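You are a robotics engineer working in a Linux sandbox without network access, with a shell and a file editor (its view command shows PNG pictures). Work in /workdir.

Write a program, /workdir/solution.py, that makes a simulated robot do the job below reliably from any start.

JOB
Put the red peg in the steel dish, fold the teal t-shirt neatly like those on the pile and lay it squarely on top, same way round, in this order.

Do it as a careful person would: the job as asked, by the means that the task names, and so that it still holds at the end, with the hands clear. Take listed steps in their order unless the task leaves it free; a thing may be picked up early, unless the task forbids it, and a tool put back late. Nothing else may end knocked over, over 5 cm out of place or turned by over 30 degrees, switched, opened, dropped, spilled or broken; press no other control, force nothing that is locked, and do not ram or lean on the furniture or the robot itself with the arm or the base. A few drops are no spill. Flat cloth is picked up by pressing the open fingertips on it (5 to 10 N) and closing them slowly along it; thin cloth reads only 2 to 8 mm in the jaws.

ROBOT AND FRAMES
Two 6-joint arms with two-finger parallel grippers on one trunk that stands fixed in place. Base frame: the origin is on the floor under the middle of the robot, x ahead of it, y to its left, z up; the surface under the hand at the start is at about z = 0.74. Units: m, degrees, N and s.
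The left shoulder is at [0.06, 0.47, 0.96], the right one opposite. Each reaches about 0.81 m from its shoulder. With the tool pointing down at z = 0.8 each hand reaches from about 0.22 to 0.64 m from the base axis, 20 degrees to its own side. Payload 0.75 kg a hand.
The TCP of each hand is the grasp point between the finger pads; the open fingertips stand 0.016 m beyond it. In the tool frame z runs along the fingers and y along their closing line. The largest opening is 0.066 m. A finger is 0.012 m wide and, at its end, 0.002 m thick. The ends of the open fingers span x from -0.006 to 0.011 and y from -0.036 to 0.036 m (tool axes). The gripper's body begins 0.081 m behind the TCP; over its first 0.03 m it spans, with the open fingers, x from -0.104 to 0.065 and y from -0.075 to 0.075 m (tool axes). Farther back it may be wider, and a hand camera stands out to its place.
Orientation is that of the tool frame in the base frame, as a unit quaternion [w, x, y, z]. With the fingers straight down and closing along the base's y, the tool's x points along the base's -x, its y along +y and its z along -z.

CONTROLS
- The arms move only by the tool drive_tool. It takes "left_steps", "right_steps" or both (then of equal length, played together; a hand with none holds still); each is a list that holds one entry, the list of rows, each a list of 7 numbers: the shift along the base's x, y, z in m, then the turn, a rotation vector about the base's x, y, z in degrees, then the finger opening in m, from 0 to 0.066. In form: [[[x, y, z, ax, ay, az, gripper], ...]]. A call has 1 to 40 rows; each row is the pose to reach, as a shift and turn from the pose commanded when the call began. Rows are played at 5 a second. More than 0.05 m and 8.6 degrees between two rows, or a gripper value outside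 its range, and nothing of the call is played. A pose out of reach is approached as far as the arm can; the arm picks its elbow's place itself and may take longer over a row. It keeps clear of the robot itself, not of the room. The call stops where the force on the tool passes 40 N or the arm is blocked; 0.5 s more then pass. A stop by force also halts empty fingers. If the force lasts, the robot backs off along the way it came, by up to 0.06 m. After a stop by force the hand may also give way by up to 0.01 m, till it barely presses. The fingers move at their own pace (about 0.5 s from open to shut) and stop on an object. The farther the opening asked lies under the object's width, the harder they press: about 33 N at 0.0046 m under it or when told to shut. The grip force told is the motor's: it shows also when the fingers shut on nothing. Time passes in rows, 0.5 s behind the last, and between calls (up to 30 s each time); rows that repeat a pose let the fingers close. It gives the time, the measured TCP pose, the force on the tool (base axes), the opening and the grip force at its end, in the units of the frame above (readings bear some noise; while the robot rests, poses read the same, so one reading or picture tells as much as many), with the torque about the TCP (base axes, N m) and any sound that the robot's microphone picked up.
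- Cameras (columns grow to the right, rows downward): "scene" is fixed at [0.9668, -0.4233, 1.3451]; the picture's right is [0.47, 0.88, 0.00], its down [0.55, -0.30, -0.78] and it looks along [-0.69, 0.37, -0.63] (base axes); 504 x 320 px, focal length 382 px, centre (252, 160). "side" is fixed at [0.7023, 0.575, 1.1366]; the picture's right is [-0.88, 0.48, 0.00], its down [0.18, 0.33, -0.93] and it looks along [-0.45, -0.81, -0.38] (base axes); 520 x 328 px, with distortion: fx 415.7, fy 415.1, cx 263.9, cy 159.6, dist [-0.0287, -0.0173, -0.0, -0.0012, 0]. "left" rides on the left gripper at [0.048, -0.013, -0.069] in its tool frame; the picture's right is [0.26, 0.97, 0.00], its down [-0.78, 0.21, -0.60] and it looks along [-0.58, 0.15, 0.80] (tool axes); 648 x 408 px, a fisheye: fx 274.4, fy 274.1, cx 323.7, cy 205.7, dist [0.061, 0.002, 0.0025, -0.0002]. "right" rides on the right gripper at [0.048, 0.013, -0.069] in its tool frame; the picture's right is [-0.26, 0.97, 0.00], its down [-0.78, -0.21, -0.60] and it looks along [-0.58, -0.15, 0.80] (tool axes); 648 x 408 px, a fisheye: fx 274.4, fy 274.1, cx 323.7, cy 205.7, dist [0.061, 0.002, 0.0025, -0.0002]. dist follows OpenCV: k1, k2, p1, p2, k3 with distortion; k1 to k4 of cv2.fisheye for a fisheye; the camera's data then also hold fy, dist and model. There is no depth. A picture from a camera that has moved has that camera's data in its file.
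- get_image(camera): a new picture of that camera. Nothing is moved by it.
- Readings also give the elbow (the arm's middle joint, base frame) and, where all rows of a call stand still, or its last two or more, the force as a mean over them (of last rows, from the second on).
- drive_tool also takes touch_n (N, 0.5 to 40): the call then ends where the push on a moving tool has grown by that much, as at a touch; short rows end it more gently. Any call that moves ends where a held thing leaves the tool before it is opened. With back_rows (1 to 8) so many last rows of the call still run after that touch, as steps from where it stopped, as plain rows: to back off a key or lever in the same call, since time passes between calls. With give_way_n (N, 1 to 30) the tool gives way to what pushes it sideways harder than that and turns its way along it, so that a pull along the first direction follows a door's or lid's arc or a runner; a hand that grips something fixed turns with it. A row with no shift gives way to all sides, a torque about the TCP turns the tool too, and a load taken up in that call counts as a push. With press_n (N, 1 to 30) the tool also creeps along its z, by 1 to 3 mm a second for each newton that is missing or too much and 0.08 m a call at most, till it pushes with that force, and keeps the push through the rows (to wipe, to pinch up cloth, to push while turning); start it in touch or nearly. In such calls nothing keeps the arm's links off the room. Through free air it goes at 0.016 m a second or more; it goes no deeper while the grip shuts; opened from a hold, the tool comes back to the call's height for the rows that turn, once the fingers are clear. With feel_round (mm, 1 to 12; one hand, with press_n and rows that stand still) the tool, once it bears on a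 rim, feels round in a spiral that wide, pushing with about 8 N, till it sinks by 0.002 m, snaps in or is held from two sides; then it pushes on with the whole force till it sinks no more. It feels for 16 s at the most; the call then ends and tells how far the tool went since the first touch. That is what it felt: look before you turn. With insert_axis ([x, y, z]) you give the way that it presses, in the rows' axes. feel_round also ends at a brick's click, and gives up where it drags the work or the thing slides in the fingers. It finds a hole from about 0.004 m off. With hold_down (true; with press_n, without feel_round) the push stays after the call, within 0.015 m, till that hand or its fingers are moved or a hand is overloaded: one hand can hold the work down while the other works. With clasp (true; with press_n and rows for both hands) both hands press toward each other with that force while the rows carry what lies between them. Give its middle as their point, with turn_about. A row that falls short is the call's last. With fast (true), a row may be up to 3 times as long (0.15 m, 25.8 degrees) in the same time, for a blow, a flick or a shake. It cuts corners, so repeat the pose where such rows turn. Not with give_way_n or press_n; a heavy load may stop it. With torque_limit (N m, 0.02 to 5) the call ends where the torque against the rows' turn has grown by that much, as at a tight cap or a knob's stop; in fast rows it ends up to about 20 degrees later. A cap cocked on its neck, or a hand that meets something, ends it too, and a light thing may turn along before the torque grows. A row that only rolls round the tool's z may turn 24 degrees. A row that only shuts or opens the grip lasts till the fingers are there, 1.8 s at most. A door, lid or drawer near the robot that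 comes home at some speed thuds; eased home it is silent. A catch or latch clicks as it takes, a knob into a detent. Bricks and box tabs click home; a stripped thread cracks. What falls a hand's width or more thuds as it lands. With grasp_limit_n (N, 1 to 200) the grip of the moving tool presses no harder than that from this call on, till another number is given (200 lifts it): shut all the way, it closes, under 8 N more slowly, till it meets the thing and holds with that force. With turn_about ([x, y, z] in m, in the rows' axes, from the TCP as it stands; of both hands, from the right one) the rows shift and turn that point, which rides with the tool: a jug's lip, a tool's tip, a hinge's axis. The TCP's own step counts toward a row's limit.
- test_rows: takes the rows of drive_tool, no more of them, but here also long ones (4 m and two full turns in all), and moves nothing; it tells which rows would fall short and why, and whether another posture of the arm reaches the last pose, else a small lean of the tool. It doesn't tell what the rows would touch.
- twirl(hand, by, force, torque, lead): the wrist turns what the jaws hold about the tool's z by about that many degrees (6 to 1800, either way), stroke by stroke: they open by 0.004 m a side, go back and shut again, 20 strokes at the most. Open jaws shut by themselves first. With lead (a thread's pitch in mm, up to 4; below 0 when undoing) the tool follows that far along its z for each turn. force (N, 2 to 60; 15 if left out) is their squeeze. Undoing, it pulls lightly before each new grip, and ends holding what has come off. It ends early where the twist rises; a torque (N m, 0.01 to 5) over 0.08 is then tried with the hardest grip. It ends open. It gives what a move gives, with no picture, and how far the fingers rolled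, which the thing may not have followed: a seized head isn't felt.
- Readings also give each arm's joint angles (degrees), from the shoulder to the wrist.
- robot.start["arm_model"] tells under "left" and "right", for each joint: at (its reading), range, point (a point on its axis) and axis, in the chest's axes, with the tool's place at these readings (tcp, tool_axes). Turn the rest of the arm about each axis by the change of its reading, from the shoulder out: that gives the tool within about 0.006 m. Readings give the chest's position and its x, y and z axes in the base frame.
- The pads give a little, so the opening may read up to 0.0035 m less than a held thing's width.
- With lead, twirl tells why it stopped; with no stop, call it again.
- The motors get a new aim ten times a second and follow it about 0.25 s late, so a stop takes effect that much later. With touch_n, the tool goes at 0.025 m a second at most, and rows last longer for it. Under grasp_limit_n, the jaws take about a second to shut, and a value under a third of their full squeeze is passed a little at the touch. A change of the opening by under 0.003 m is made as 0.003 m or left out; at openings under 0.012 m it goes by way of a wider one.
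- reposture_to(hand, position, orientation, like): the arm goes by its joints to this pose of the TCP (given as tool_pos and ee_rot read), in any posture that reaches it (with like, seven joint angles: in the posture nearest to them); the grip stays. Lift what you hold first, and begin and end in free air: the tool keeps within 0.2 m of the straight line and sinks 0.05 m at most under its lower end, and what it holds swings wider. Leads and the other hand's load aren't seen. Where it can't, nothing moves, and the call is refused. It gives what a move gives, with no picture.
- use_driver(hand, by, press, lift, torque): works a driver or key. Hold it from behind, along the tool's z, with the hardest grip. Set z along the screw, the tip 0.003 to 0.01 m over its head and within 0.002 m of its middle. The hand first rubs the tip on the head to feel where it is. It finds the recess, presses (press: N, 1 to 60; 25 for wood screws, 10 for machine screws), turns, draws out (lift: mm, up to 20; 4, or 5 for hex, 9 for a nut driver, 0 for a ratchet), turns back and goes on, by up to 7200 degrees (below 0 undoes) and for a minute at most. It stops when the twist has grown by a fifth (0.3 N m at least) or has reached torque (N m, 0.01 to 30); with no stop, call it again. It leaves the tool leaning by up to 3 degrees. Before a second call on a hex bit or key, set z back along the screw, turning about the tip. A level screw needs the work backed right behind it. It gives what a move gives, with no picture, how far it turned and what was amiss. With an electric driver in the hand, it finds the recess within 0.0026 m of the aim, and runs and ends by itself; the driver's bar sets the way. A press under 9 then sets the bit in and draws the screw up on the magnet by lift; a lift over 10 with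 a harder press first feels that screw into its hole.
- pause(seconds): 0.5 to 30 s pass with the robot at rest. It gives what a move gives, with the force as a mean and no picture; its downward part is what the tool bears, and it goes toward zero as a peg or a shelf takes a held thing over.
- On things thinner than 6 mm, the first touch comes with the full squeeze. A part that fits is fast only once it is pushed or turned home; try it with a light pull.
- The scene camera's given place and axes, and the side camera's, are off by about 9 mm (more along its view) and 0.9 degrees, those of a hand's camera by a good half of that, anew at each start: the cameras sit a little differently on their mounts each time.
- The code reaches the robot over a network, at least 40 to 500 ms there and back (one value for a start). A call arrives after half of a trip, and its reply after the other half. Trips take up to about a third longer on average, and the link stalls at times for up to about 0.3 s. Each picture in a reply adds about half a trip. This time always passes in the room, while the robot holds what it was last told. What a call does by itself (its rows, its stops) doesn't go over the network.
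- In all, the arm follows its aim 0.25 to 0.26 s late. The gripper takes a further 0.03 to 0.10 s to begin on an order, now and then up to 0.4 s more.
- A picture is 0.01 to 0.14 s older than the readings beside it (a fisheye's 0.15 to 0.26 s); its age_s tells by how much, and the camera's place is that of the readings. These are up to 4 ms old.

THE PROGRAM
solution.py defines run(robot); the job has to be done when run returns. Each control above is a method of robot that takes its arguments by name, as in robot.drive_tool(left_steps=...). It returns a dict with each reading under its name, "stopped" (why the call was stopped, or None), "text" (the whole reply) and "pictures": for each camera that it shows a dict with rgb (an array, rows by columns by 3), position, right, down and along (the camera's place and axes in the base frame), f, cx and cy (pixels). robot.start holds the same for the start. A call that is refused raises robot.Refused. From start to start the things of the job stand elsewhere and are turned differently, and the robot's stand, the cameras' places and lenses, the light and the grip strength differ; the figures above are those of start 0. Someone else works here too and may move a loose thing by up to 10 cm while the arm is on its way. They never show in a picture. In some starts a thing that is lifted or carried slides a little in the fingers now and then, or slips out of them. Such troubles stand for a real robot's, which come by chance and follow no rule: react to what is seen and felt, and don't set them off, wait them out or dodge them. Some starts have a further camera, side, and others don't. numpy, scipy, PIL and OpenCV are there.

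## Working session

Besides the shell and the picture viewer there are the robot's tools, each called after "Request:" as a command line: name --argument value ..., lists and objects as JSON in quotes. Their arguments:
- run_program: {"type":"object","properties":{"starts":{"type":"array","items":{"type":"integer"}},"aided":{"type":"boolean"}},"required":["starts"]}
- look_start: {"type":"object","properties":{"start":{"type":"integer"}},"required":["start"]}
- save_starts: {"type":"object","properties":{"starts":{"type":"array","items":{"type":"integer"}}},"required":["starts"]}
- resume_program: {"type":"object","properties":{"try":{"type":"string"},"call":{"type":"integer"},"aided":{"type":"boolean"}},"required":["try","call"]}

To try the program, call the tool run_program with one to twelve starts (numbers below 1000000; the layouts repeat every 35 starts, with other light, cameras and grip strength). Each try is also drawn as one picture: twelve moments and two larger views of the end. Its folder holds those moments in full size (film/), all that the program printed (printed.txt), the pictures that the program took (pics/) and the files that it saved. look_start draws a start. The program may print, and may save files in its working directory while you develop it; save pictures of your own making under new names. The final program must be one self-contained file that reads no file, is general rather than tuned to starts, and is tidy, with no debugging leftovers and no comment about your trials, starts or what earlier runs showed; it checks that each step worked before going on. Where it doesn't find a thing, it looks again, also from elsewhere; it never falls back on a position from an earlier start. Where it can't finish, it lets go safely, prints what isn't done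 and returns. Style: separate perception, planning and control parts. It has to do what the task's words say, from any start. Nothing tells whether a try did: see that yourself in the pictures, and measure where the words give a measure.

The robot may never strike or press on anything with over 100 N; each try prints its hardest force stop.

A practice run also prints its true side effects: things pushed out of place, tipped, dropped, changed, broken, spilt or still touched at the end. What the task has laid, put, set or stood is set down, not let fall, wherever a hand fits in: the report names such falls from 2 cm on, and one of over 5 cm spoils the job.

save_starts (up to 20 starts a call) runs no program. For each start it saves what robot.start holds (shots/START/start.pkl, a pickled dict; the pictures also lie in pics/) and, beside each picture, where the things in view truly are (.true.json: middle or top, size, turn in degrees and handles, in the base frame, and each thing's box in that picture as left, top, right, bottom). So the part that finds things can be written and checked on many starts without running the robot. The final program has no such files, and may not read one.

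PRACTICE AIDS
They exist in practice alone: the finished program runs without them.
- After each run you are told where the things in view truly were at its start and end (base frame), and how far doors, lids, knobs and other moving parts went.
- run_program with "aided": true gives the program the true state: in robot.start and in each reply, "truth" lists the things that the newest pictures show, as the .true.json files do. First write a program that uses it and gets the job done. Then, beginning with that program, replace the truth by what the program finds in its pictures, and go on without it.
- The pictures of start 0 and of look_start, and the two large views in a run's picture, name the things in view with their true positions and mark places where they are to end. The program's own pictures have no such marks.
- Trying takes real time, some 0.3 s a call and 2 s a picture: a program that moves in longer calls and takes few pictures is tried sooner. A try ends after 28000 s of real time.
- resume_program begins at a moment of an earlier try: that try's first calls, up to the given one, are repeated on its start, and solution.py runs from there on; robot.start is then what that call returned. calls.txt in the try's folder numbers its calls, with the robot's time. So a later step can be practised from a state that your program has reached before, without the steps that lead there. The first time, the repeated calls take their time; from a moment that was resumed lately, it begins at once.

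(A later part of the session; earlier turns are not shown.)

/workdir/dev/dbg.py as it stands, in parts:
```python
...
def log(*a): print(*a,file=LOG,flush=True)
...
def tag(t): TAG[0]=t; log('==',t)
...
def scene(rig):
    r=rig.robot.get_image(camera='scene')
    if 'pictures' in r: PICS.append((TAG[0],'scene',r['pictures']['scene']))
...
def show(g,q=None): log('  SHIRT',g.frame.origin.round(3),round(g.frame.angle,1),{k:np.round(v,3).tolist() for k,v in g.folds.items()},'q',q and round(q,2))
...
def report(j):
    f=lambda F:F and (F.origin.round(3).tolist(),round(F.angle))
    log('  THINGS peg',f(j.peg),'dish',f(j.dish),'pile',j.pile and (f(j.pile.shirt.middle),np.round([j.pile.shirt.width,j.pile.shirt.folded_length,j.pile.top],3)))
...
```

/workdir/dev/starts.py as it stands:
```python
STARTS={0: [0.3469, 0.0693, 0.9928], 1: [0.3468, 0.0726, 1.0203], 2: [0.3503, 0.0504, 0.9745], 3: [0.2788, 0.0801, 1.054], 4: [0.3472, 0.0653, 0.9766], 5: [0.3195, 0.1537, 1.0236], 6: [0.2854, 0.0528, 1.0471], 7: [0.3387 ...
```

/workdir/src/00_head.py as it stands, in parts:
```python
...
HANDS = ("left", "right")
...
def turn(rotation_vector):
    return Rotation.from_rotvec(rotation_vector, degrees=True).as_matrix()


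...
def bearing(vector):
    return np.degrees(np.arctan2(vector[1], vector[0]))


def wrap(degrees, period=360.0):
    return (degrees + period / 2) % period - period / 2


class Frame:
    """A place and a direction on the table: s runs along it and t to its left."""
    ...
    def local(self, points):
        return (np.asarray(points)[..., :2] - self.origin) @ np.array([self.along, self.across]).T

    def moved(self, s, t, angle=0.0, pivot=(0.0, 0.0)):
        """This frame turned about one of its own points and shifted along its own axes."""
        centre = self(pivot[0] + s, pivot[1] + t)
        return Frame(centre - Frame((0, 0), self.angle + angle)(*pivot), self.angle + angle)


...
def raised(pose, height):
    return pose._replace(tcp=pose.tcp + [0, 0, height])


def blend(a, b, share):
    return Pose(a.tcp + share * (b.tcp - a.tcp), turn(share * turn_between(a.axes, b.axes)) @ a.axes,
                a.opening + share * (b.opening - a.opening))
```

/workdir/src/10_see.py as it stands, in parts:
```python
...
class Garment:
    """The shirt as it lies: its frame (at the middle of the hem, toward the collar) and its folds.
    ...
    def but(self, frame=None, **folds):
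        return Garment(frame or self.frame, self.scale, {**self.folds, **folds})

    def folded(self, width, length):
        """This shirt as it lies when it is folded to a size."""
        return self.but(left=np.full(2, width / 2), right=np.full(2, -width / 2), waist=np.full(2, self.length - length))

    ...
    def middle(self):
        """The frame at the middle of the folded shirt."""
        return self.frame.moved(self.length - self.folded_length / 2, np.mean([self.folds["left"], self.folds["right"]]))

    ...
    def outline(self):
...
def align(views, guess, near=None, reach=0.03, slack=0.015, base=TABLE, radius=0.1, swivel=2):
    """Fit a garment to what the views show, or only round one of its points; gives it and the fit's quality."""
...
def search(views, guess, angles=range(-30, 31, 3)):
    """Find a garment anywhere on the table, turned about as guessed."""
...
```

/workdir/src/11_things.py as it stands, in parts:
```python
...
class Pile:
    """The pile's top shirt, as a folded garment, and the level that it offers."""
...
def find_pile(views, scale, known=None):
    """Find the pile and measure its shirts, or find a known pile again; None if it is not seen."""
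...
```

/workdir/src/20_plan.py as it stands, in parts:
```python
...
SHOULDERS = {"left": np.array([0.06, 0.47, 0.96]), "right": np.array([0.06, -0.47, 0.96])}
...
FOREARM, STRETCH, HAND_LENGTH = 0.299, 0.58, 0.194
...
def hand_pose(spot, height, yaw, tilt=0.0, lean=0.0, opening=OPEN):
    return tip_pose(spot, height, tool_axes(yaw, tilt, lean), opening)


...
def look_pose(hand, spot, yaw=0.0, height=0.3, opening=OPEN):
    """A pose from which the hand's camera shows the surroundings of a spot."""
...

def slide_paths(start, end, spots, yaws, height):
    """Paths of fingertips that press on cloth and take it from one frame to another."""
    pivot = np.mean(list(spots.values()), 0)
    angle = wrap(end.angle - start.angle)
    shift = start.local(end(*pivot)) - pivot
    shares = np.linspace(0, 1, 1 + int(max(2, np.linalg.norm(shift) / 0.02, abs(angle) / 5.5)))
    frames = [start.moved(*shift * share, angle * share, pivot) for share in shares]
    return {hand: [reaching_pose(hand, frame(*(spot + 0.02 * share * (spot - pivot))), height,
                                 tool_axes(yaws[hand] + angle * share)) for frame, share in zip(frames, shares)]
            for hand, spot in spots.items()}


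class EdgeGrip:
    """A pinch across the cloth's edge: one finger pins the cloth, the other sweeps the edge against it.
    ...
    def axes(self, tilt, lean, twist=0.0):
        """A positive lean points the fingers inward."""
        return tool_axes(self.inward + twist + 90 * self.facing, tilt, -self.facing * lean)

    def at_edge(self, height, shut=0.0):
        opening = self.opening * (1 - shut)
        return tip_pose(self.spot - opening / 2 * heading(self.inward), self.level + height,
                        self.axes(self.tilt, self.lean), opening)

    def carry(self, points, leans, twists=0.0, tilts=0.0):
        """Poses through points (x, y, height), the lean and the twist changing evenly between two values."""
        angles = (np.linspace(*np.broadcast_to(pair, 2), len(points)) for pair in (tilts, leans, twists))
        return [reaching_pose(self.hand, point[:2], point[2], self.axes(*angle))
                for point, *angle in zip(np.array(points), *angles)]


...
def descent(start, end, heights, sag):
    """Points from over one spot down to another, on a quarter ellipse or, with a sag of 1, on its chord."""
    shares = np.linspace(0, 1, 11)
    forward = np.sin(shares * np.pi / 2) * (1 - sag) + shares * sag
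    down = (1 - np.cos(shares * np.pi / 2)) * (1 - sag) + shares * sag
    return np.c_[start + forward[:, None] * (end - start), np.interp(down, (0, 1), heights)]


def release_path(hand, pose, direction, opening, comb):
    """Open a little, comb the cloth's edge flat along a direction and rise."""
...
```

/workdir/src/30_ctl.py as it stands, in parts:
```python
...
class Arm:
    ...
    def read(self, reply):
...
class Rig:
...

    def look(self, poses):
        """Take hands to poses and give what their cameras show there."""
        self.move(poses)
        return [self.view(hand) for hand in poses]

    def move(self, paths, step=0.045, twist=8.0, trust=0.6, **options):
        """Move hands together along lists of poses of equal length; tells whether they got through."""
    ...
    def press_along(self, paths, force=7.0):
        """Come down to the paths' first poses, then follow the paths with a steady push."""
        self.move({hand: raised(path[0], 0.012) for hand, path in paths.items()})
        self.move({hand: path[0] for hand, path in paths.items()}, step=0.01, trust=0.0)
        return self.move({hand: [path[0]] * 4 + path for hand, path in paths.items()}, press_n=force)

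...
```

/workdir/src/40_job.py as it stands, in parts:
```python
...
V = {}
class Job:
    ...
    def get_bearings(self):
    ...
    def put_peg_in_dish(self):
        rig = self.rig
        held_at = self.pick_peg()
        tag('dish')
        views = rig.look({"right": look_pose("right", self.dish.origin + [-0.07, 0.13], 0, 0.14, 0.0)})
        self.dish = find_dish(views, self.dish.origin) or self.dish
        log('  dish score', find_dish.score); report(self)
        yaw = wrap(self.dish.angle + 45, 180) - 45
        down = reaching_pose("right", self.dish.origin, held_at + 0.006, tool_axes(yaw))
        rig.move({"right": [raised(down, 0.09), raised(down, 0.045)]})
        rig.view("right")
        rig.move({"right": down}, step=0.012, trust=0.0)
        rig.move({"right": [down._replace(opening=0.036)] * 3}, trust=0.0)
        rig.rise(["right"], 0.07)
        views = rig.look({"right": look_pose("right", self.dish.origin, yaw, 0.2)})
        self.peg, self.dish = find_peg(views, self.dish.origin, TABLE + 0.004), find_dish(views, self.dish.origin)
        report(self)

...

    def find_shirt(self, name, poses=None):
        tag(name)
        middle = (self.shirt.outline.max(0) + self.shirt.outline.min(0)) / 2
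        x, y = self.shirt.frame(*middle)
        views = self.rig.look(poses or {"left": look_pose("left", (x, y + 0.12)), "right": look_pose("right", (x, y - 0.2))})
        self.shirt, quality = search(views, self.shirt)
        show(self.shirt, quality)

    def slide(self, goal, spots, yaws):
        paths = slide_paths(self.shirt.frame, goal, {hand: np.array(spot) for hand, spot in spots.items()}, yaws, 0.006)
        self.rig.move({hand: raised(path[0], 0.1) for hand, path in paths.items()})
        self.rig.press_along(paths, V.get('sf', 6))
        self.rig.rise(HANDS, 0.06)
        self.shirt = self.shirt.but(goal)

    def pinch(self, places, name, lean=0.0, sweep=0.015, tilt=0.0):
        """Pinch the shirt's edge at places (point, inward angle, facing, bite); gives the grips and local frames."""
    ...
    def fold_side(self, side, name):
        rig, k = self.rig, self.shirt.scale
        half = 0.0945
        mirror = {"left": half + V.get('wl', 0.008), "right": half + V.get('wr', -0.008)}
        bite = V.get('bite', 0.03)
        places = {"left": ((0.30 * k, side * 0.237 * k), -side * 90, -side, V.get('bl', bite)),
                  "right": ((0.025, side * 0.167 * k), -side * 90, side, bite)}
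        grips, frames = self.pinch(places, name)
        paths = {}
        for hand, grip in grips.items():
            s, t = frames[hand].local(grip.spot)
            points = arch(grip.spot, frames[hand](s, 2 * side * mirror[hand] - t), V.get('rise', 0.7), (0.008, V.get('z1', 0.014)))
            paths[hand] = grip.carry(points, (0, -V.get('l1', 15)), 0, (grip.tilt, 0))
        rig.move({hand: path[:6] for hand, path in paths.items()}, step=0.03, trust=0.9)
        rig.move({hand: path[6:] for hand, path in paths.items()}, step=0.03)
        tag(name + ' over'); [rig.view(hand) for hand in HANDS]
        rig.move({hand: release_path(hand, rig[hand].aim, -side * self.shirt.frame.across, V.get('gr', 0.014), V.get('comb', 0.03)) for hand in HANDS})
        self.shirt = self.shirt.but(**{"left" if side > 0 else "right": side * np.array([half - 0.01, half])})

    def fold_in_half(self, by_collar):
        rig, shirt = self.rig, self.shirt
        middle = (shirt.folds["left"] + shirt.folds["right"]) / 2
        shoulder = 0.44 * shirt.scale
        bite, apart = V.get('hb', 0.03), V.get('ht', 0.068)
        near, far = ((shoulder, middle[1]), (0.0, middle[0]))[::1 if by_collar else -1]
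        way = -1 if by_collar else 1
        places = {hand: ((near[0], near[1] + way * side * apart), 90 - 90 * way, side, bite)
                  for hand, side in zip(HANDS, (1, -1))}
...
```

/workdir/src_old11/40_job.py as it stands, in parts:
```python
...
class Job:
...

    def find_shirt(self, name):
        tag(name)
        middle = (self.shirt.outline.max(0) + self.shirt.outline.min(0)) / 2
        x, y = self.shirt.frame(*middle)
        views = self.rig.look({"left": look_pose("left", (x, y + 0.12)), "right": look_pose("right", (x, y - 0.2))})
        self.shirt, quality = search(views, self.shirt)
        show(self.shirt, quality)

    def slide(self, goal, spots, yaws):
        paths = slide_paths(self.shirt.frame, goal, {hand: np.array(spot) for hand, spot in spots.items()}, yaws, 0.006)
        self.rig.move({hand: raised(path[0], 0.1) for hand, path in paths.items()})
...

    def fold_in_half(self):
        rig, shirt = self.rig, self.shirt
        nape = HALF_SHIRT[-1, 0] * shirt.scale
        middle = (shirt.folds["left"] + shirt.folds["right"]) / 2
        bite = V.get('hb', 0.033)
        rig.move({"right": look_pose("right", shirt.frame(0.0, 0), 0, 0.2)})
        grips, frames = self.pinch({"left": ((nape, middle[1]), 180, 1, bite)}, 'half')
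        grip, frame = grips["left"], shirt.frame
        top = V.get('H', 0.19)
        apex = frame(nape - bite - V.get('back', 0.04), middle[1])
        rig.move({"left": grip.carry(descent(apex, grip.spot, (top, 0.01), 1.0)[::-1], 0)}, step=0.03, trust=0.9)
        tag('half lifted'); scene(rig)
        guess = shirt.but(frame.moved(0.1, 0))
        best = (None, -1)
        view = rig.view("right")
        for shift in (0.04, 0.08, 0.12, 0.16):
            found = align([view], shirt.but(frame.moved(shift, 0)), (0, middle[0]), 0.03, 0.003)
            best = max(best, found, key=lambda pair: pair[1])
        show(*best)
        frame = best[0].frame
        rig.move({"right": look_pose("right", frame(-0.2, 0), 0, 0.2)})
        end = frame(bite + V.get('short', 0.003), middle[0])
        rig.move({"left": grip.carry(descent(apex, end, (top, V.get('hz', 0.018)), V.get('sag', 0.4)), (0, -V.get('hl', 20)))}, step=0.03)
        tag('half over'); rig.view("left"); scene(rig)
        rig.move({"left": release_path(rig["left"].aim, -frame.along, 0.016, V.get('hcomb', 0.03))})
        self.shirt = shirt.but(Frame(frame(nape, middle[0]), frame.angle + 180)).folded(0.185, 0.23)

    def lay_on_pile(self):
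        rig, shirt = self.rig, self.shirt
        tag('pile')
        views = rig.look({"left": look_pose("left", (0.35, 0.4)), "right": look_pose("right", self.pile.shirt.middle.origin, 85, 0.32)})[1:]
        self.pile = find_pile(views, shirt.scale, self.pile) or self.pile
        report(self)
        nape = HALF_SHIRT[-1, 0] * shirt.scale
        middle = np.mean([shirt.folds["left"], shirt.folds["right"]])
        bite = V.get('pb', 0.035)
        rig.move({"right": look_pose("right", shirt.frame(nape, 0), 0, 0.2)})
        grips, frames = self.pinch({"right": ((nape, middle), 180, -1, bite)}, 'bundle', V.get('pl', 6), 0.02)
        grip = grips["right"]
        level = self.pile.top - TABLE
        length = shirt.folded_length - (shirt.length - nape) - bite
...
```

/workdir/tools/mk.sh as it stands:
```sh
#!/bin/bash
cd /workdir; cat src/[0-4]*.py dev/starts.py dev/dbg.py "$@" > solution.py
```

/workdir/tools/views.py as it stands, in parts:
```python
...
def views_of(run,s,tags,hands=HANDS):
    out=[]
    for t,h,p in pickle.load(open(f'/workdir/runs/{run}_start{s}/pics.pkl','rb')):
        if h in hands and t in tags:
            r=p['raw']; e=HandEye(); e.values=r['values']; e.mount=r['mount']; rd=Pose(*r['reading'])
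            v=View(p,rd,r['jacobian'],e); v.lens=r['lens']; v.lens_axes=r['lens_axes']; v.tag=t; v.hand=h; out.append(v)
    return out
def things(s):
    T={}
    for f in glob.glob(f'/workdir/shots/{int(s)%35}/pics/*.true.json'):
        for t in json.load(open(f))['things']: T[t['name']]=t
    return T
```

View /workdir/viz/m1.png

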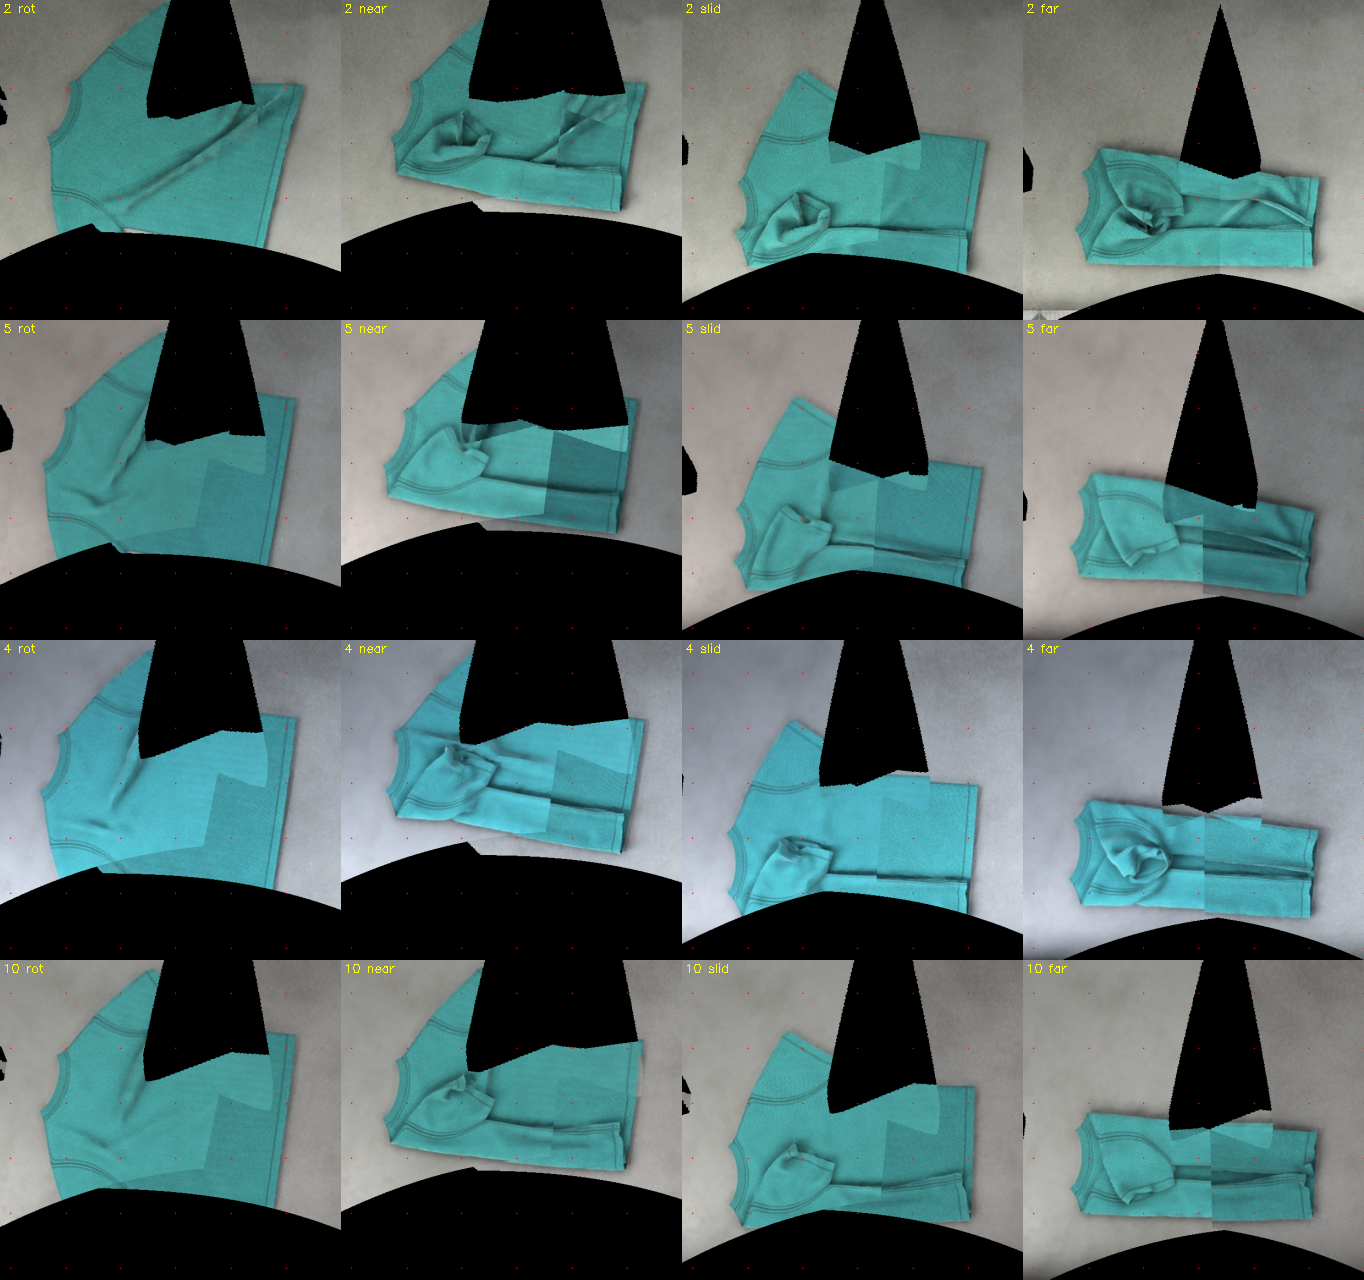

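```bash
cd /workdir && cat > tools/t_pile.py <<'EOF'
import sys,time; sys.path.insert(0,'tools'); from views import *; import views as M
E=[]
for s in sys.argv[2].split(','):
    C=views_of(sys.argv[1],s,['cal'],['right']); N=views_of(sys.argv[1],s,['side'],['right']); P=views_of(sys.argv[1],s,['pile'],['right']); T=things(s)['folded orange t-shirt']
    def d(p): return None if p is None else np.r_[(p.shirt.middle.origin-T['centre'][:2])*1000,wrap(p.shirt.middle.angle-T['yaw']-90),1000*np.array([p.shirt.width,p.shirt.folded_length,p.top-.74])].round().astype(int)
    a=find_pile(N+C[:2],1.0); K=Pile(a.shirt.folded(0.185,0.229),0.795)
    r=[d(a)]+[d(find_pile(v,1.0,K))[:3] for v in (N,N[:1],N[1:],P[:1],P[:1]+N[1:])]
    print(s,*r); E.append(np.concatenate(r))
print(np.mean(E,0).round(1)); print(np.std(E,0).round(1))
EOF
python3 tools/t_pile.py 012 0,3,6,7,9,11,4,1,2,5,8,10
```

```text
0 [  3  -3   1 181 222  53] [ 2 -4  2] [ 1 -6  2] [ 2 -1  2] [ 2  0 -1] [ 2 -1  1]
3 [  6   0   1 180 221  57] [6 0 2] [ 7 -3  3] [5 1 1] [ 7  3 -1] [6 2 0]
6 [  7  -2   0 181 223  52] [ 7 -2  0] [ 8 -3  1] [ 5 -1  0] [7 0 0] [ 6 -1  0]
7 [  0  -5   1 184 228  54] [ 0 -5  2] [ 2 -6  3] [-2 -2  0] [ 2 -3  0] [ 0 -2  0]
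9 [  0  -4   0 184 229  50] [ 0 -3 -1] [ 0 -5 -2] [ 1  0 -1] [-2 -1 -1] [ 0 -1 -1]
11 [  2   0   1 181 223  60] [5 0 1] [ 8 -1  1] [0 0 1] [10  2  0] [6 1 0]
4 [ -6  -6   1 185 231  47] [-6 -4  1] [ -3 -10   3] [-8  0  0] [-5 -4  0] [-6 -2  0]
1 [  2  -4   1 182 223  49] [ 2 -4  1] [ 4 -5  0] [-2 -3  1] [ 4 -3  0] [ 2 -3  1]
2 [ -6  -8   0 186 225  48] [-9 -7  0] [ -8 -13   2] [-9 -3  0] [-8 -7 -1] [-8 -5  0]
5 [  1   3   1 176 229  62] [4 5 0] [6 6 0] [2 4 0] [5 6 1] [3 5 1]
8 [  9  -9   0 189 229  51] [ 14 -10  -3] [ 15 -19   2] [ 5 -3 -1] [15 -3  0] [11 -3  0]
10 [ -5  -2   0 182 227  55] [-3 -1  0] [-1 -3 -1] [-6  2 -1] [-1  2 -1] [-4  2 -1]
[ 1.100e+00 -3.300e+00  6.000e-01  1.826e+02  2.258e+02  5.320e+01
  1.800e+00 -2.900e+00  4.000e-01  3.200e+00 -5.700e+00  1.200e+00
 -6.000e-01 -5.000e-01  2.000e-01  3.000e+00 -7.000e-01 -3.000e-01
  1.500e+00 -7.000e-01  1.000e-01]
[4.7 3.3 0.5 3.2 3.2 4.5 5.9 3.6 1.4 5.8 6.  1.6 4.7 2.1 0.9 6.2 3.4 0.6
 5.3 2.6 0.6]
```

```bash
cd /workdir && python3 - <<'EOF'
s=open('src/20_plan.py').read()
s=s.replace('''def slide_paths(''','''def wrist_roll(hand, pose):
    """The last joint's angle for a pose with the fingers about straight down."""
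    wrist = pose.tcp - HAND_LENGTH * pose.axes[:, 2] - SHOULDERS[hand]
    return wrap(bearing(-pose.axes[:, 0]) - bearing(wrist))


def free_path(hand, start, end):
    """A way through free air on which the wrist does not roll past its stop, and a moment's rest."""
    half = blend(start, end, 0.5)
    if abs(wrap(wrist_roll(hand, half) - (wrist_roll(hand, start) + wrist_roll(hand, end)) / 2)) > 90:
        half = half._replace(axes=half.axes @ turn([0, 0, 180]))
    return [half, end, end, end]


def against_drift(hand, path):
    """A path offset for how a pressing hand drifts outward, creeps along its fingers and lags by friction."""
    tips = np.array([pose.tcp[:2] for pose in path])
    steps = np.diff(tips, axis=0, prepend=tips[:1])
    offsets = []
    for pose, tip, step in zip(path, tips, steps):
        reach = tip - SHOULDERS[hand][:2]
        offsets.append(0.004 * step / (np.linalg.norm(step) + 0.0005) - 0.016 * reach
                       - 0.065 * (reach @ reach) * pose.axes[:2, 2])
    return [pose._replace(tcp=pose.tcp + np.r_[offset, 0]) for pose, offset in zip(path, offsets)]


def slide_paths(''')
open('src/20_plan.py','w').write(s)

s=open('src/30_ctl.py').read()
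s=s.replace('''    def look(self, poses):
        """Take hands to poses and give what their cameras show there."""
        self.move(poses)
''','''    def go(self, poses):
        """Take hands to poses through free air."""
        return self.move({hand: free_path(hand, self[hand].aim, pose) for hand, pose in poses.items()})

    def look(self, poses):
        """Take hands to poses and give what their cameras show there."""
        self.go(poses)
''')
s=s.replace('''        return self.move({hand: [path[0]] * 4 + path for hand, path in paths.items()}, press_n=force)''',
'''        return self.move({hand: [path[0]] + against_drift(hand, [path[0]] * 3 + path) for hand, path in paths.items()},
                         press_n=force)''')
open('src/30_ctl.py','w').write(s)

s=open('src/40_job.py').read()
a=s.index("    def find_shirt"); b=s.index("    def slide(")
s=s[:a]+'''    def find_shirt(self, name):
        tag(name)
        frame, first, last = self.shirt.frame, self.shirt.outline[:, 0].min(), self.shirt.outline[:, 0].max()
        views = self.rig.look({"left": look_pose("left", frame(max(last - 0.11, first + 0.28), 0.015), frame.angle - 90),
                               "right": look_pose("right", frame(first + 0.025, 0.015), frame.angle - 90)})
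        self.shirt, quality = search(views, self.shirt)
        show(self.shirt, quality)
        return views

'''+s[b:]
s=s.replace("self.rig.move({hand: raised(path[0], 0.1) for hand, path in paths.items()})","self.rig.go({hand: raised(path[0], 0.1) for hand, path in paths.items()})")
s=s.replace("half + V.get('wr', -0.008)","half + V.get('wr', 0.002)").replace("V.get('wl', 0.008)","V.get('wl', 0.005)").replace("bite = V.get('bite', 0.03)","bite = V.get('bite', 0.036)")
a=s.index("    def fold_in_half")
s=s[:a]+'''    def fold_in_half(self):
        rig, shirt = self.rig, self.shirt
        middle = (shirt.folds["left"] + shirt.folds["right"]) / 2
        bite, apart = V.get('hb', 0.032), V.get('ht', 0.068)
        places = {hand: ((0.0, middle[0] + side * apart), 0, side, bite) for hand, side in zip(HANDS, (1, -1))}
        rig.go({"left": hand_pose(shirt.frame(0.03, middle[0] + apart), 0.17, shirt.frame.angle + 90, -13),
                "right": hand_pose(shirt.frame(0.0, -0.19), 0.17, shirt.frame.angle - 90, -13)})
        grips, frames = self.pinch(places, 'half', tilt=V.get('htilt', -13))
        top = V.get('H', 0.26)
        centre = np.mean([grip.spot for grip in grips.values()], 0)
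        pull = np.array(V.get('apex', (0.275, -0.14))) - centre
        rig.move({hand: grip.carry(descent(grip.spot + pull, grip.spot, (top, 0.01), 0.0)[::-1], 0, 0, grip.tilt)
                  for hand, grip in grips.items()}, step=0.03, trust=0.9)
        tag('half lifted'); scene(rig)
        views = [rig.view(hand) for hand in HANDS]
        drag = top - 0.1 - pull @ shirt.frame.along
        far = (0.44 * shirt.scale, middle[1])
        found, quality = max((align(views, shirt.but(shirt.frame.moved(-drag - more, 0)), far, 0.03, 0.003, radius=0.13, swivel=10)
                              for more in (-0.03, 0, 0.03)), key=lambda pair: pair[1])
        show(found, quality); log('  dragged', shirt.frame.local(found.frame.origin).round(3), 'guess', round(drag, 3), 'far', found.frame(*far).round(3))
        frame = found.frame.moved(0, (found.folds["left"][1] + found.folds["right"][1]) / 2)
        twist = wrap(frame.angle - shirt.frame.angle)
        land = V.get('land', 0.425) * shirt.scale
        paths = {}
        for (hand, grip), side in zip(grips.items(), (1, -1)):
            end = frame(land - bite, side * (np.linalg.norm(grip.spot - centre) + V.get('spread', 0.002)))
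            points = descent(grip.spot + pull, end, (top, V.get('hz', 0.024)), V.get('sag', 0.4))
            paths[hand] = grip.carry(points, (0, -V.get('hl', 10)), (0, twist), grip.tilt)
        rig.move(paths, step=0.03)
        tag('half over'); [rig.view(hand) for hand in HANDS]
        rig.move({hand: release_path(hand, rig[hand].aim, frame.along, 0.016, V.get('hcomb', 0.03)) for hand in HANDS})
        rig.move({hand: raised(rig[hand].aim, 0.1)._replace(tcp=rig[hand].aim.tcp + np.r_[side * 0.06 * frame.across - 0.04 * frame.along, 0.1])
                  for hand, side in zip(HANDS, (1, -1))})
        self.shirt = Garment(frame, shirt.scale).folded(0.185, 0.235)

    def lay_on_pile(self, views):
        rig, shirt = self.rig, self.shirt
        tag('pile')
        seen = rig.look({"left": look_pose("left", (0.35, 0.35)), "right": look_pose("right", self.pile.shirt.middle.origin + [0.03, 0], 0, 0.32)})[1:]
        self.pile = find_pile(seen, shirt.scale, self.pile) or self.pile
        report(self)
        tag('bundle')
        fold = np.mean(shirt.folds["waist"])
        view, = rig.look({"right": look_pose("right", shirt.frame(fold + 0.04, 0.065), shirt.frame.angle - 90, 0.17)})
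        shirt, quality = align([view], shirt, slack=0.006)
        show(shirt, quality)
        fold = np.mean(shirt.folds["waist"])
        middle = np.interp(fold + 0.07, (0, shirt.length), (shirt.folds["left"] + shirt.folds["right"]) / 2)
        inward = shirt.frame.angle + np.degrees(np.diff(shirt.folds["waist"])[0] / -0.2)
        bite = V.get('pb', 0.045)
        grip = EdgeGrip("right", shirt.frame(fold, middle), inward, -1, bite, lean=V.get('pl', 0), sweep=0.02)
        tag('bundle hover')
        rig.look({"right": grip.at_edge(0.045)})
        rig.press_along({"right": [grip.at_edge(0.012, shut) for shut in np.linspace(0, 1, 9)]}, V.get('pf', 7))
        tag('bundle pinch'); rig.view("right")
        level = 0.062
        length = shirt.folded_length - bite
        goal = self.pile.shirt.middle
        twist = (goal.angle + 180 - inward) % 360
        high = level + length + 0.035
        apex = grip.spot + V.get('fwd', 0.08) * shirt.frame.along
        hang = V.get('hang', 0)
        rig.move({"right": grip.carry(descent(apex, grip.spot, (high, 0.015), 0.7)[::-1], (grip.lean, hang))}, step=0.03, trust=0.9)
        tag('hanging'); scene(rig)
        end = goal(bite - shirt.folded_length / 2 - V.get('px', 0.005), 0)
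        start = end + (length + V.get('drag', 0.01)) * goal.along
        rig.move({"right": grip.carry([np.r_[apex + (start - apex) * w, high] for w in np.linspace(0, 1, 8)], hang, (0, twist))}, step=0.03, twist=7)
        scene(rig); rig.view("right")
        path = grip.carry(descent(start, end, (level + length - V.get('dip', 0.0), level + V.get('pz', 0.018)), V.get('psag', 0.7)), (hang, -V.get('pl1', 5)), twist)
        rig.move({"right": path[:6]}, step=0.02)
        tag('laying'); scene(rig); rig.view("right")
        rig.move({"right": path[6:]}, step=0.02)
        tag('laid'); rig.view("right")
        rig.move({"right": release_path("right", rig["right"].aim, -goal.along, V.get('pg', 0.024), V.get('pcomb', 0.02))})
        tag('end')
        rig.look({"right": look_pose("right", self.pile.shirt.middle.origin + [0.01, -0.05], 90, 0.3)})
        rig.look({"right": look_pose("right", self.pile.shirt.middle.origin - [0.04, 0], 0, 0.3)}); scene(rig)

    def do(self):
        self.get_bearings()
        self.put_peg_in_dish()
        tag('slide1')
        self.slide(Frame((0.47, -0.10), 84), {"left": (0.35, 0.06), "right": (0.06, -0.07)}, {"left": -30, "right": 10})
        self.find_shirt('rot')
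        self.fold_side(1, 'near')
        self.find_shirt('near')
        tag('slide2')
        self.slide(Frame((0.32, -0.11), 90), {"left": (0.39, -0.03), "right": (0.05, -0.025)}, {"left": -30, "right": 40})
        self.find_shirt('slid')
        self.fold_side(-1, 'far')
        self.find_shirt('far')
        tag('slide3')
        middle = np.mean([self.shirt.folds["left"][0], self.shirt.folds["right"][0]])
        self.slide(Frame((0.35, -0.085), 50), {"left": (0.415, 0.0), "right": (0.04, middle)}, {"left": 0, "right": 80})
        self.find_shirt('strip')
        self.fold_in_half()
        self.lay_on_pile(self.find_shirt('half'))
'''
s=s.replace("rig.move({\"right\": [raised(down, 0.09), raised(down, 0.045)]})","rig.go({\"right\": raised(down, 0.07)})")
s=s.replace("down._replace(opening=0.036)","down._replace(opening=0.028)")
open('src/40_job.py','w').write(s)
EOF
cat > dev/var.py <<'EOF'
VAR={0:dict(),3:dict(pb=0.053),6:dict(pb=0.038),7:dict(psag=1.1),9:dict(psag=0.3,bite=0.042),11:dict(hang=25,pb=0.05),
4:dict(hang=-25,pb=0.05),1:dict(pb=0.058,bite=0.042),2:dict(pf=12,pb=0.05,sag=0.0),5:dict(pb=0.05,psag=1.0,dip=0.03,drag=0.0,sag=0.8),8:dict(pb=0.05,dip=0.02,drag=0.04,psag=1.0),10:dict(fwd=0.17,pb=0.05,hb=0.038)}
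EOF
tools/mk.sh dev/var.py && python3 tools/dry.py 0,3,9,11,4,5,10
```

```text
start 0 clock 177
   == half lifted 7   ROLL left [0.37  0.062 0.827] [  51.   32.   90.    8.   43. -175.]
   == half over 11   ROLL left [0.402 0.098 0.781] [  47.   37.   93.    5.   37. -175.]
start 3 clock 177
   == half lifted 7   ROLL left [0.37  0.062 0.827] [  51.   32.   90.    8.   43. -175.]
   == half over 11   ROLL left [0.402 0.098 0.781] [  47.   37.   93.    5.   37. -175.]
start 9 clock 177
   == half lifted 7   ROLL left [0.37  0.062 0.827] [  51.   32.   90.    8.   43. -175.]
   == half over 11   ROLL left [0.402 0.098 0.781] [  47.   37.   93.    5.   37. -175.]
start 11 clock 178
   == half lifted 7   ROLL left [0.37  0.062 0.827] [  51.   32.   90.    8.   43. -175.]
   == half over 11   ROLL left [0.402 0.098 0.781] [  47.   37.   93.    5.   37. -175.]
start 4 clock 179
   == half lifted 7   ROLL left [0.37  0.062 0.827] [  51.   32.   90.    8.   43. -175.]
   == half over 11   ROLL left [0.402 0.098 0.781] [  47.   37.   93.    5.   37. -175.]
   == bundle pinch 1   UNREACHABLE right [ 0.413 -0.017  1.038] 0.005 [ 52.  52.  11.   1. 108.  92.]
   == hanging 1   UNREACHABLE right [ 0.413 -0.017  1.038] 0.005 [ 52.  52.  11.   1. 108.  92.]
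start 5 clock 177
   == half lifted 6   ROLL left [0.369 0.061 0.806] [  51.   35.   91.    8.   40. -175.]
   == half over 11   ROLL left [0.402 0.098 0.781] [  47.   37.   93.    5.   37. -175.]
start 10 clock 178
   == half lifted 6   ROLL left [0.367 0.058 0.811] [  51.   34.   91.    8.   41. -175.]
   == half over 11   ROLL left [0.394 0.089 0.781] [  48.   37.   92.    6.   37. -175.]
```

```bash
cd /workdir && python3 - <<'EOF'
s=open('src/40_job.py').read()
s=s.replace('''places = {hand: ((0.0, middle[0] + side * apart), 0, side, bite) for hand, side in zip(HANDS, (1, -1))}''','''places = {"left": ((0.0, middle[0] + apart - 0.003), 6, 1, bite), "right": ((0.0, middle[0] - apart), 0, -1, bite)}''')
s=s.replace("Frame((0.35, -0.085), 50)","Frame((0.355, -0.09), 54)")
s=s.replace("(0, -V.get('hl', 10)), (0, twist), grip.tilt)","(0, -V.get('hl', 10)), (0, twist + (8 if side > 0 else 0)), grip.tilt)")
s=s.replace("(0.275, -0.14)","(0.285, -0.15)")
open('src/40_job.py','w').write(s)
EOF
sed -i 's/4:dict(hang=-25/4:dict(hang=-15/' dev/var.py
tools/mk.sh dev/var.py && python3 tools/dry.py 0,9,4,10; grep -E '==|tip' /tmp/log.txt | sed -n '/== strip/,$p' | cut -c1-60 | awk '{printf "%s | ", $0} END {print ""}' | sed 's/err \[[^|]*//g' | cut -c1-3000
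```

```text
start 0 clock 176
   == half 1   HANDS CLOSE 0.027
start 9 clock 176
   == half 1   HANDS CLOSE 0.027
start 4 clock 179
   == half 1   HANDS CLOSE 0.027
start 10 clock 178
   == half 1   HANDS CLOSE 0.025
== strip | t=112.2 left tip [0.466 0.241 1.043] | t=112.2 right tip [ 0.343 -0.056  1.042] | t=118.0 left tip [ 0.317 -0.026  0.912] | t=118.0 right tip [ 0.509 -0.202  0.912] | == half hover | t=119.8 left tip [ 0.308 -0.042  0.798] | t=119.8 right tip [ 0.417 -0.121  0.798] | t=120.6 left tip [ 0.308 -0.042  0.773] | t=120.6 right tip [ 0.417 -0.121  0.773] | t=121.4 left tip [ 0.308 -0.042  0.762] | t=121.4 right tip [ 0.417 -0.121  0.762] | t=122.4 left tip [ 0.308 -0.042  0.75 ] | t=122.4 right tip [ 0.417 -0.121  0.75 ] | t=125.6 left tip [ 0.315 -0.006  0.75 ] | t=125.6 right tip [ 0.432 -0.105  0.75 ] | == half pinch | t=129.4 left tip [ 0.226 -0.108  1.02 ] | t=129.4 right tip [ 0.344 -0.192  1.018] | == half lifted | t=134.2 left tip [0.374 0.056 0.767] | t=134.2 right tip [ 0.488 -0.027  0.766] | == half over | t=136.4 left tip [0.392 0.08  0.827] | t=136.4 right tip [ 0.506 -0.003  0.828] | t=137.6 left tip [0.32  0.083 0.927] | t=137.6 right tip [ 0.531 -0.07   0.928] | == half | t=143.0 left tip [0.418 0.167 1.041] | t=143.0 right tip [ 0.322 -0.085  1.041] | == pile | t=145.2 left tip [0.335 0.35  1.041] | t=145.2 right tip [ 0.321 -0.352  1.061] | == bundle | t=147.8 right tip [ 0.295 -0.047  0.911] | == bundle hover | t=149.6 right tip [ 0.341 -0.109  0.785] | t=150.4 right tip [ 0.341 -0.109  0.764] | t=151.4 right tip [ 0.341 -0.109  0.752] | t=154.6 right tip [ 0.358 -0.086  0.752] | == bundle pinch | t=159.0 right tip [0.46  0.055 1.037] | == hanging | t=164.4 right tip [ 0.43  -0.352  1.024] | t=167.4 right tip [ 0.32  -0.352  0.914] |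 == laying | t=170.0 right tip [ 0.235 -0.352  0.82 ] | == laid | t=172.2 right tip [ 0.215 -0.352  0.881] | == end | t=174.4 right tip [ 0.317 -0.417  1.041] | t=177.8 right tip [ 0.252 -0.352  1.041] | 
```

```bash
cd /workdir && python3 - <<'EOF'
s=open('src/40_job.py').read()
s=s.replace('''        rig.move({hand: raised(rig[hand].aim, 0.1)._replace(tcp=rig[hand].aim.tcp + np.r_[side * 0.06 * frame.across - 0.04 * frame.along, 0.1])
                  for hand, side in zip(HANDS, (1, -1))})
''','''        rig.go({"left": hand_pose((0.38, 0.22), 0.25, -160), "right": hand_pose((0.42, -0.15), 0.25, -36)})
''')
open('src/40_job.py','w').write(s)
EOF
sed -i 's/fwd=0.17/fwd=0.12/' dev/var.py
tools/mk.sh dev/var.py && python3 tools/dry.py 0,3,11,10
```

```text
start 0 clock 176
start 3 clock 176
start 11 clock 178
start 10 clock 177
```

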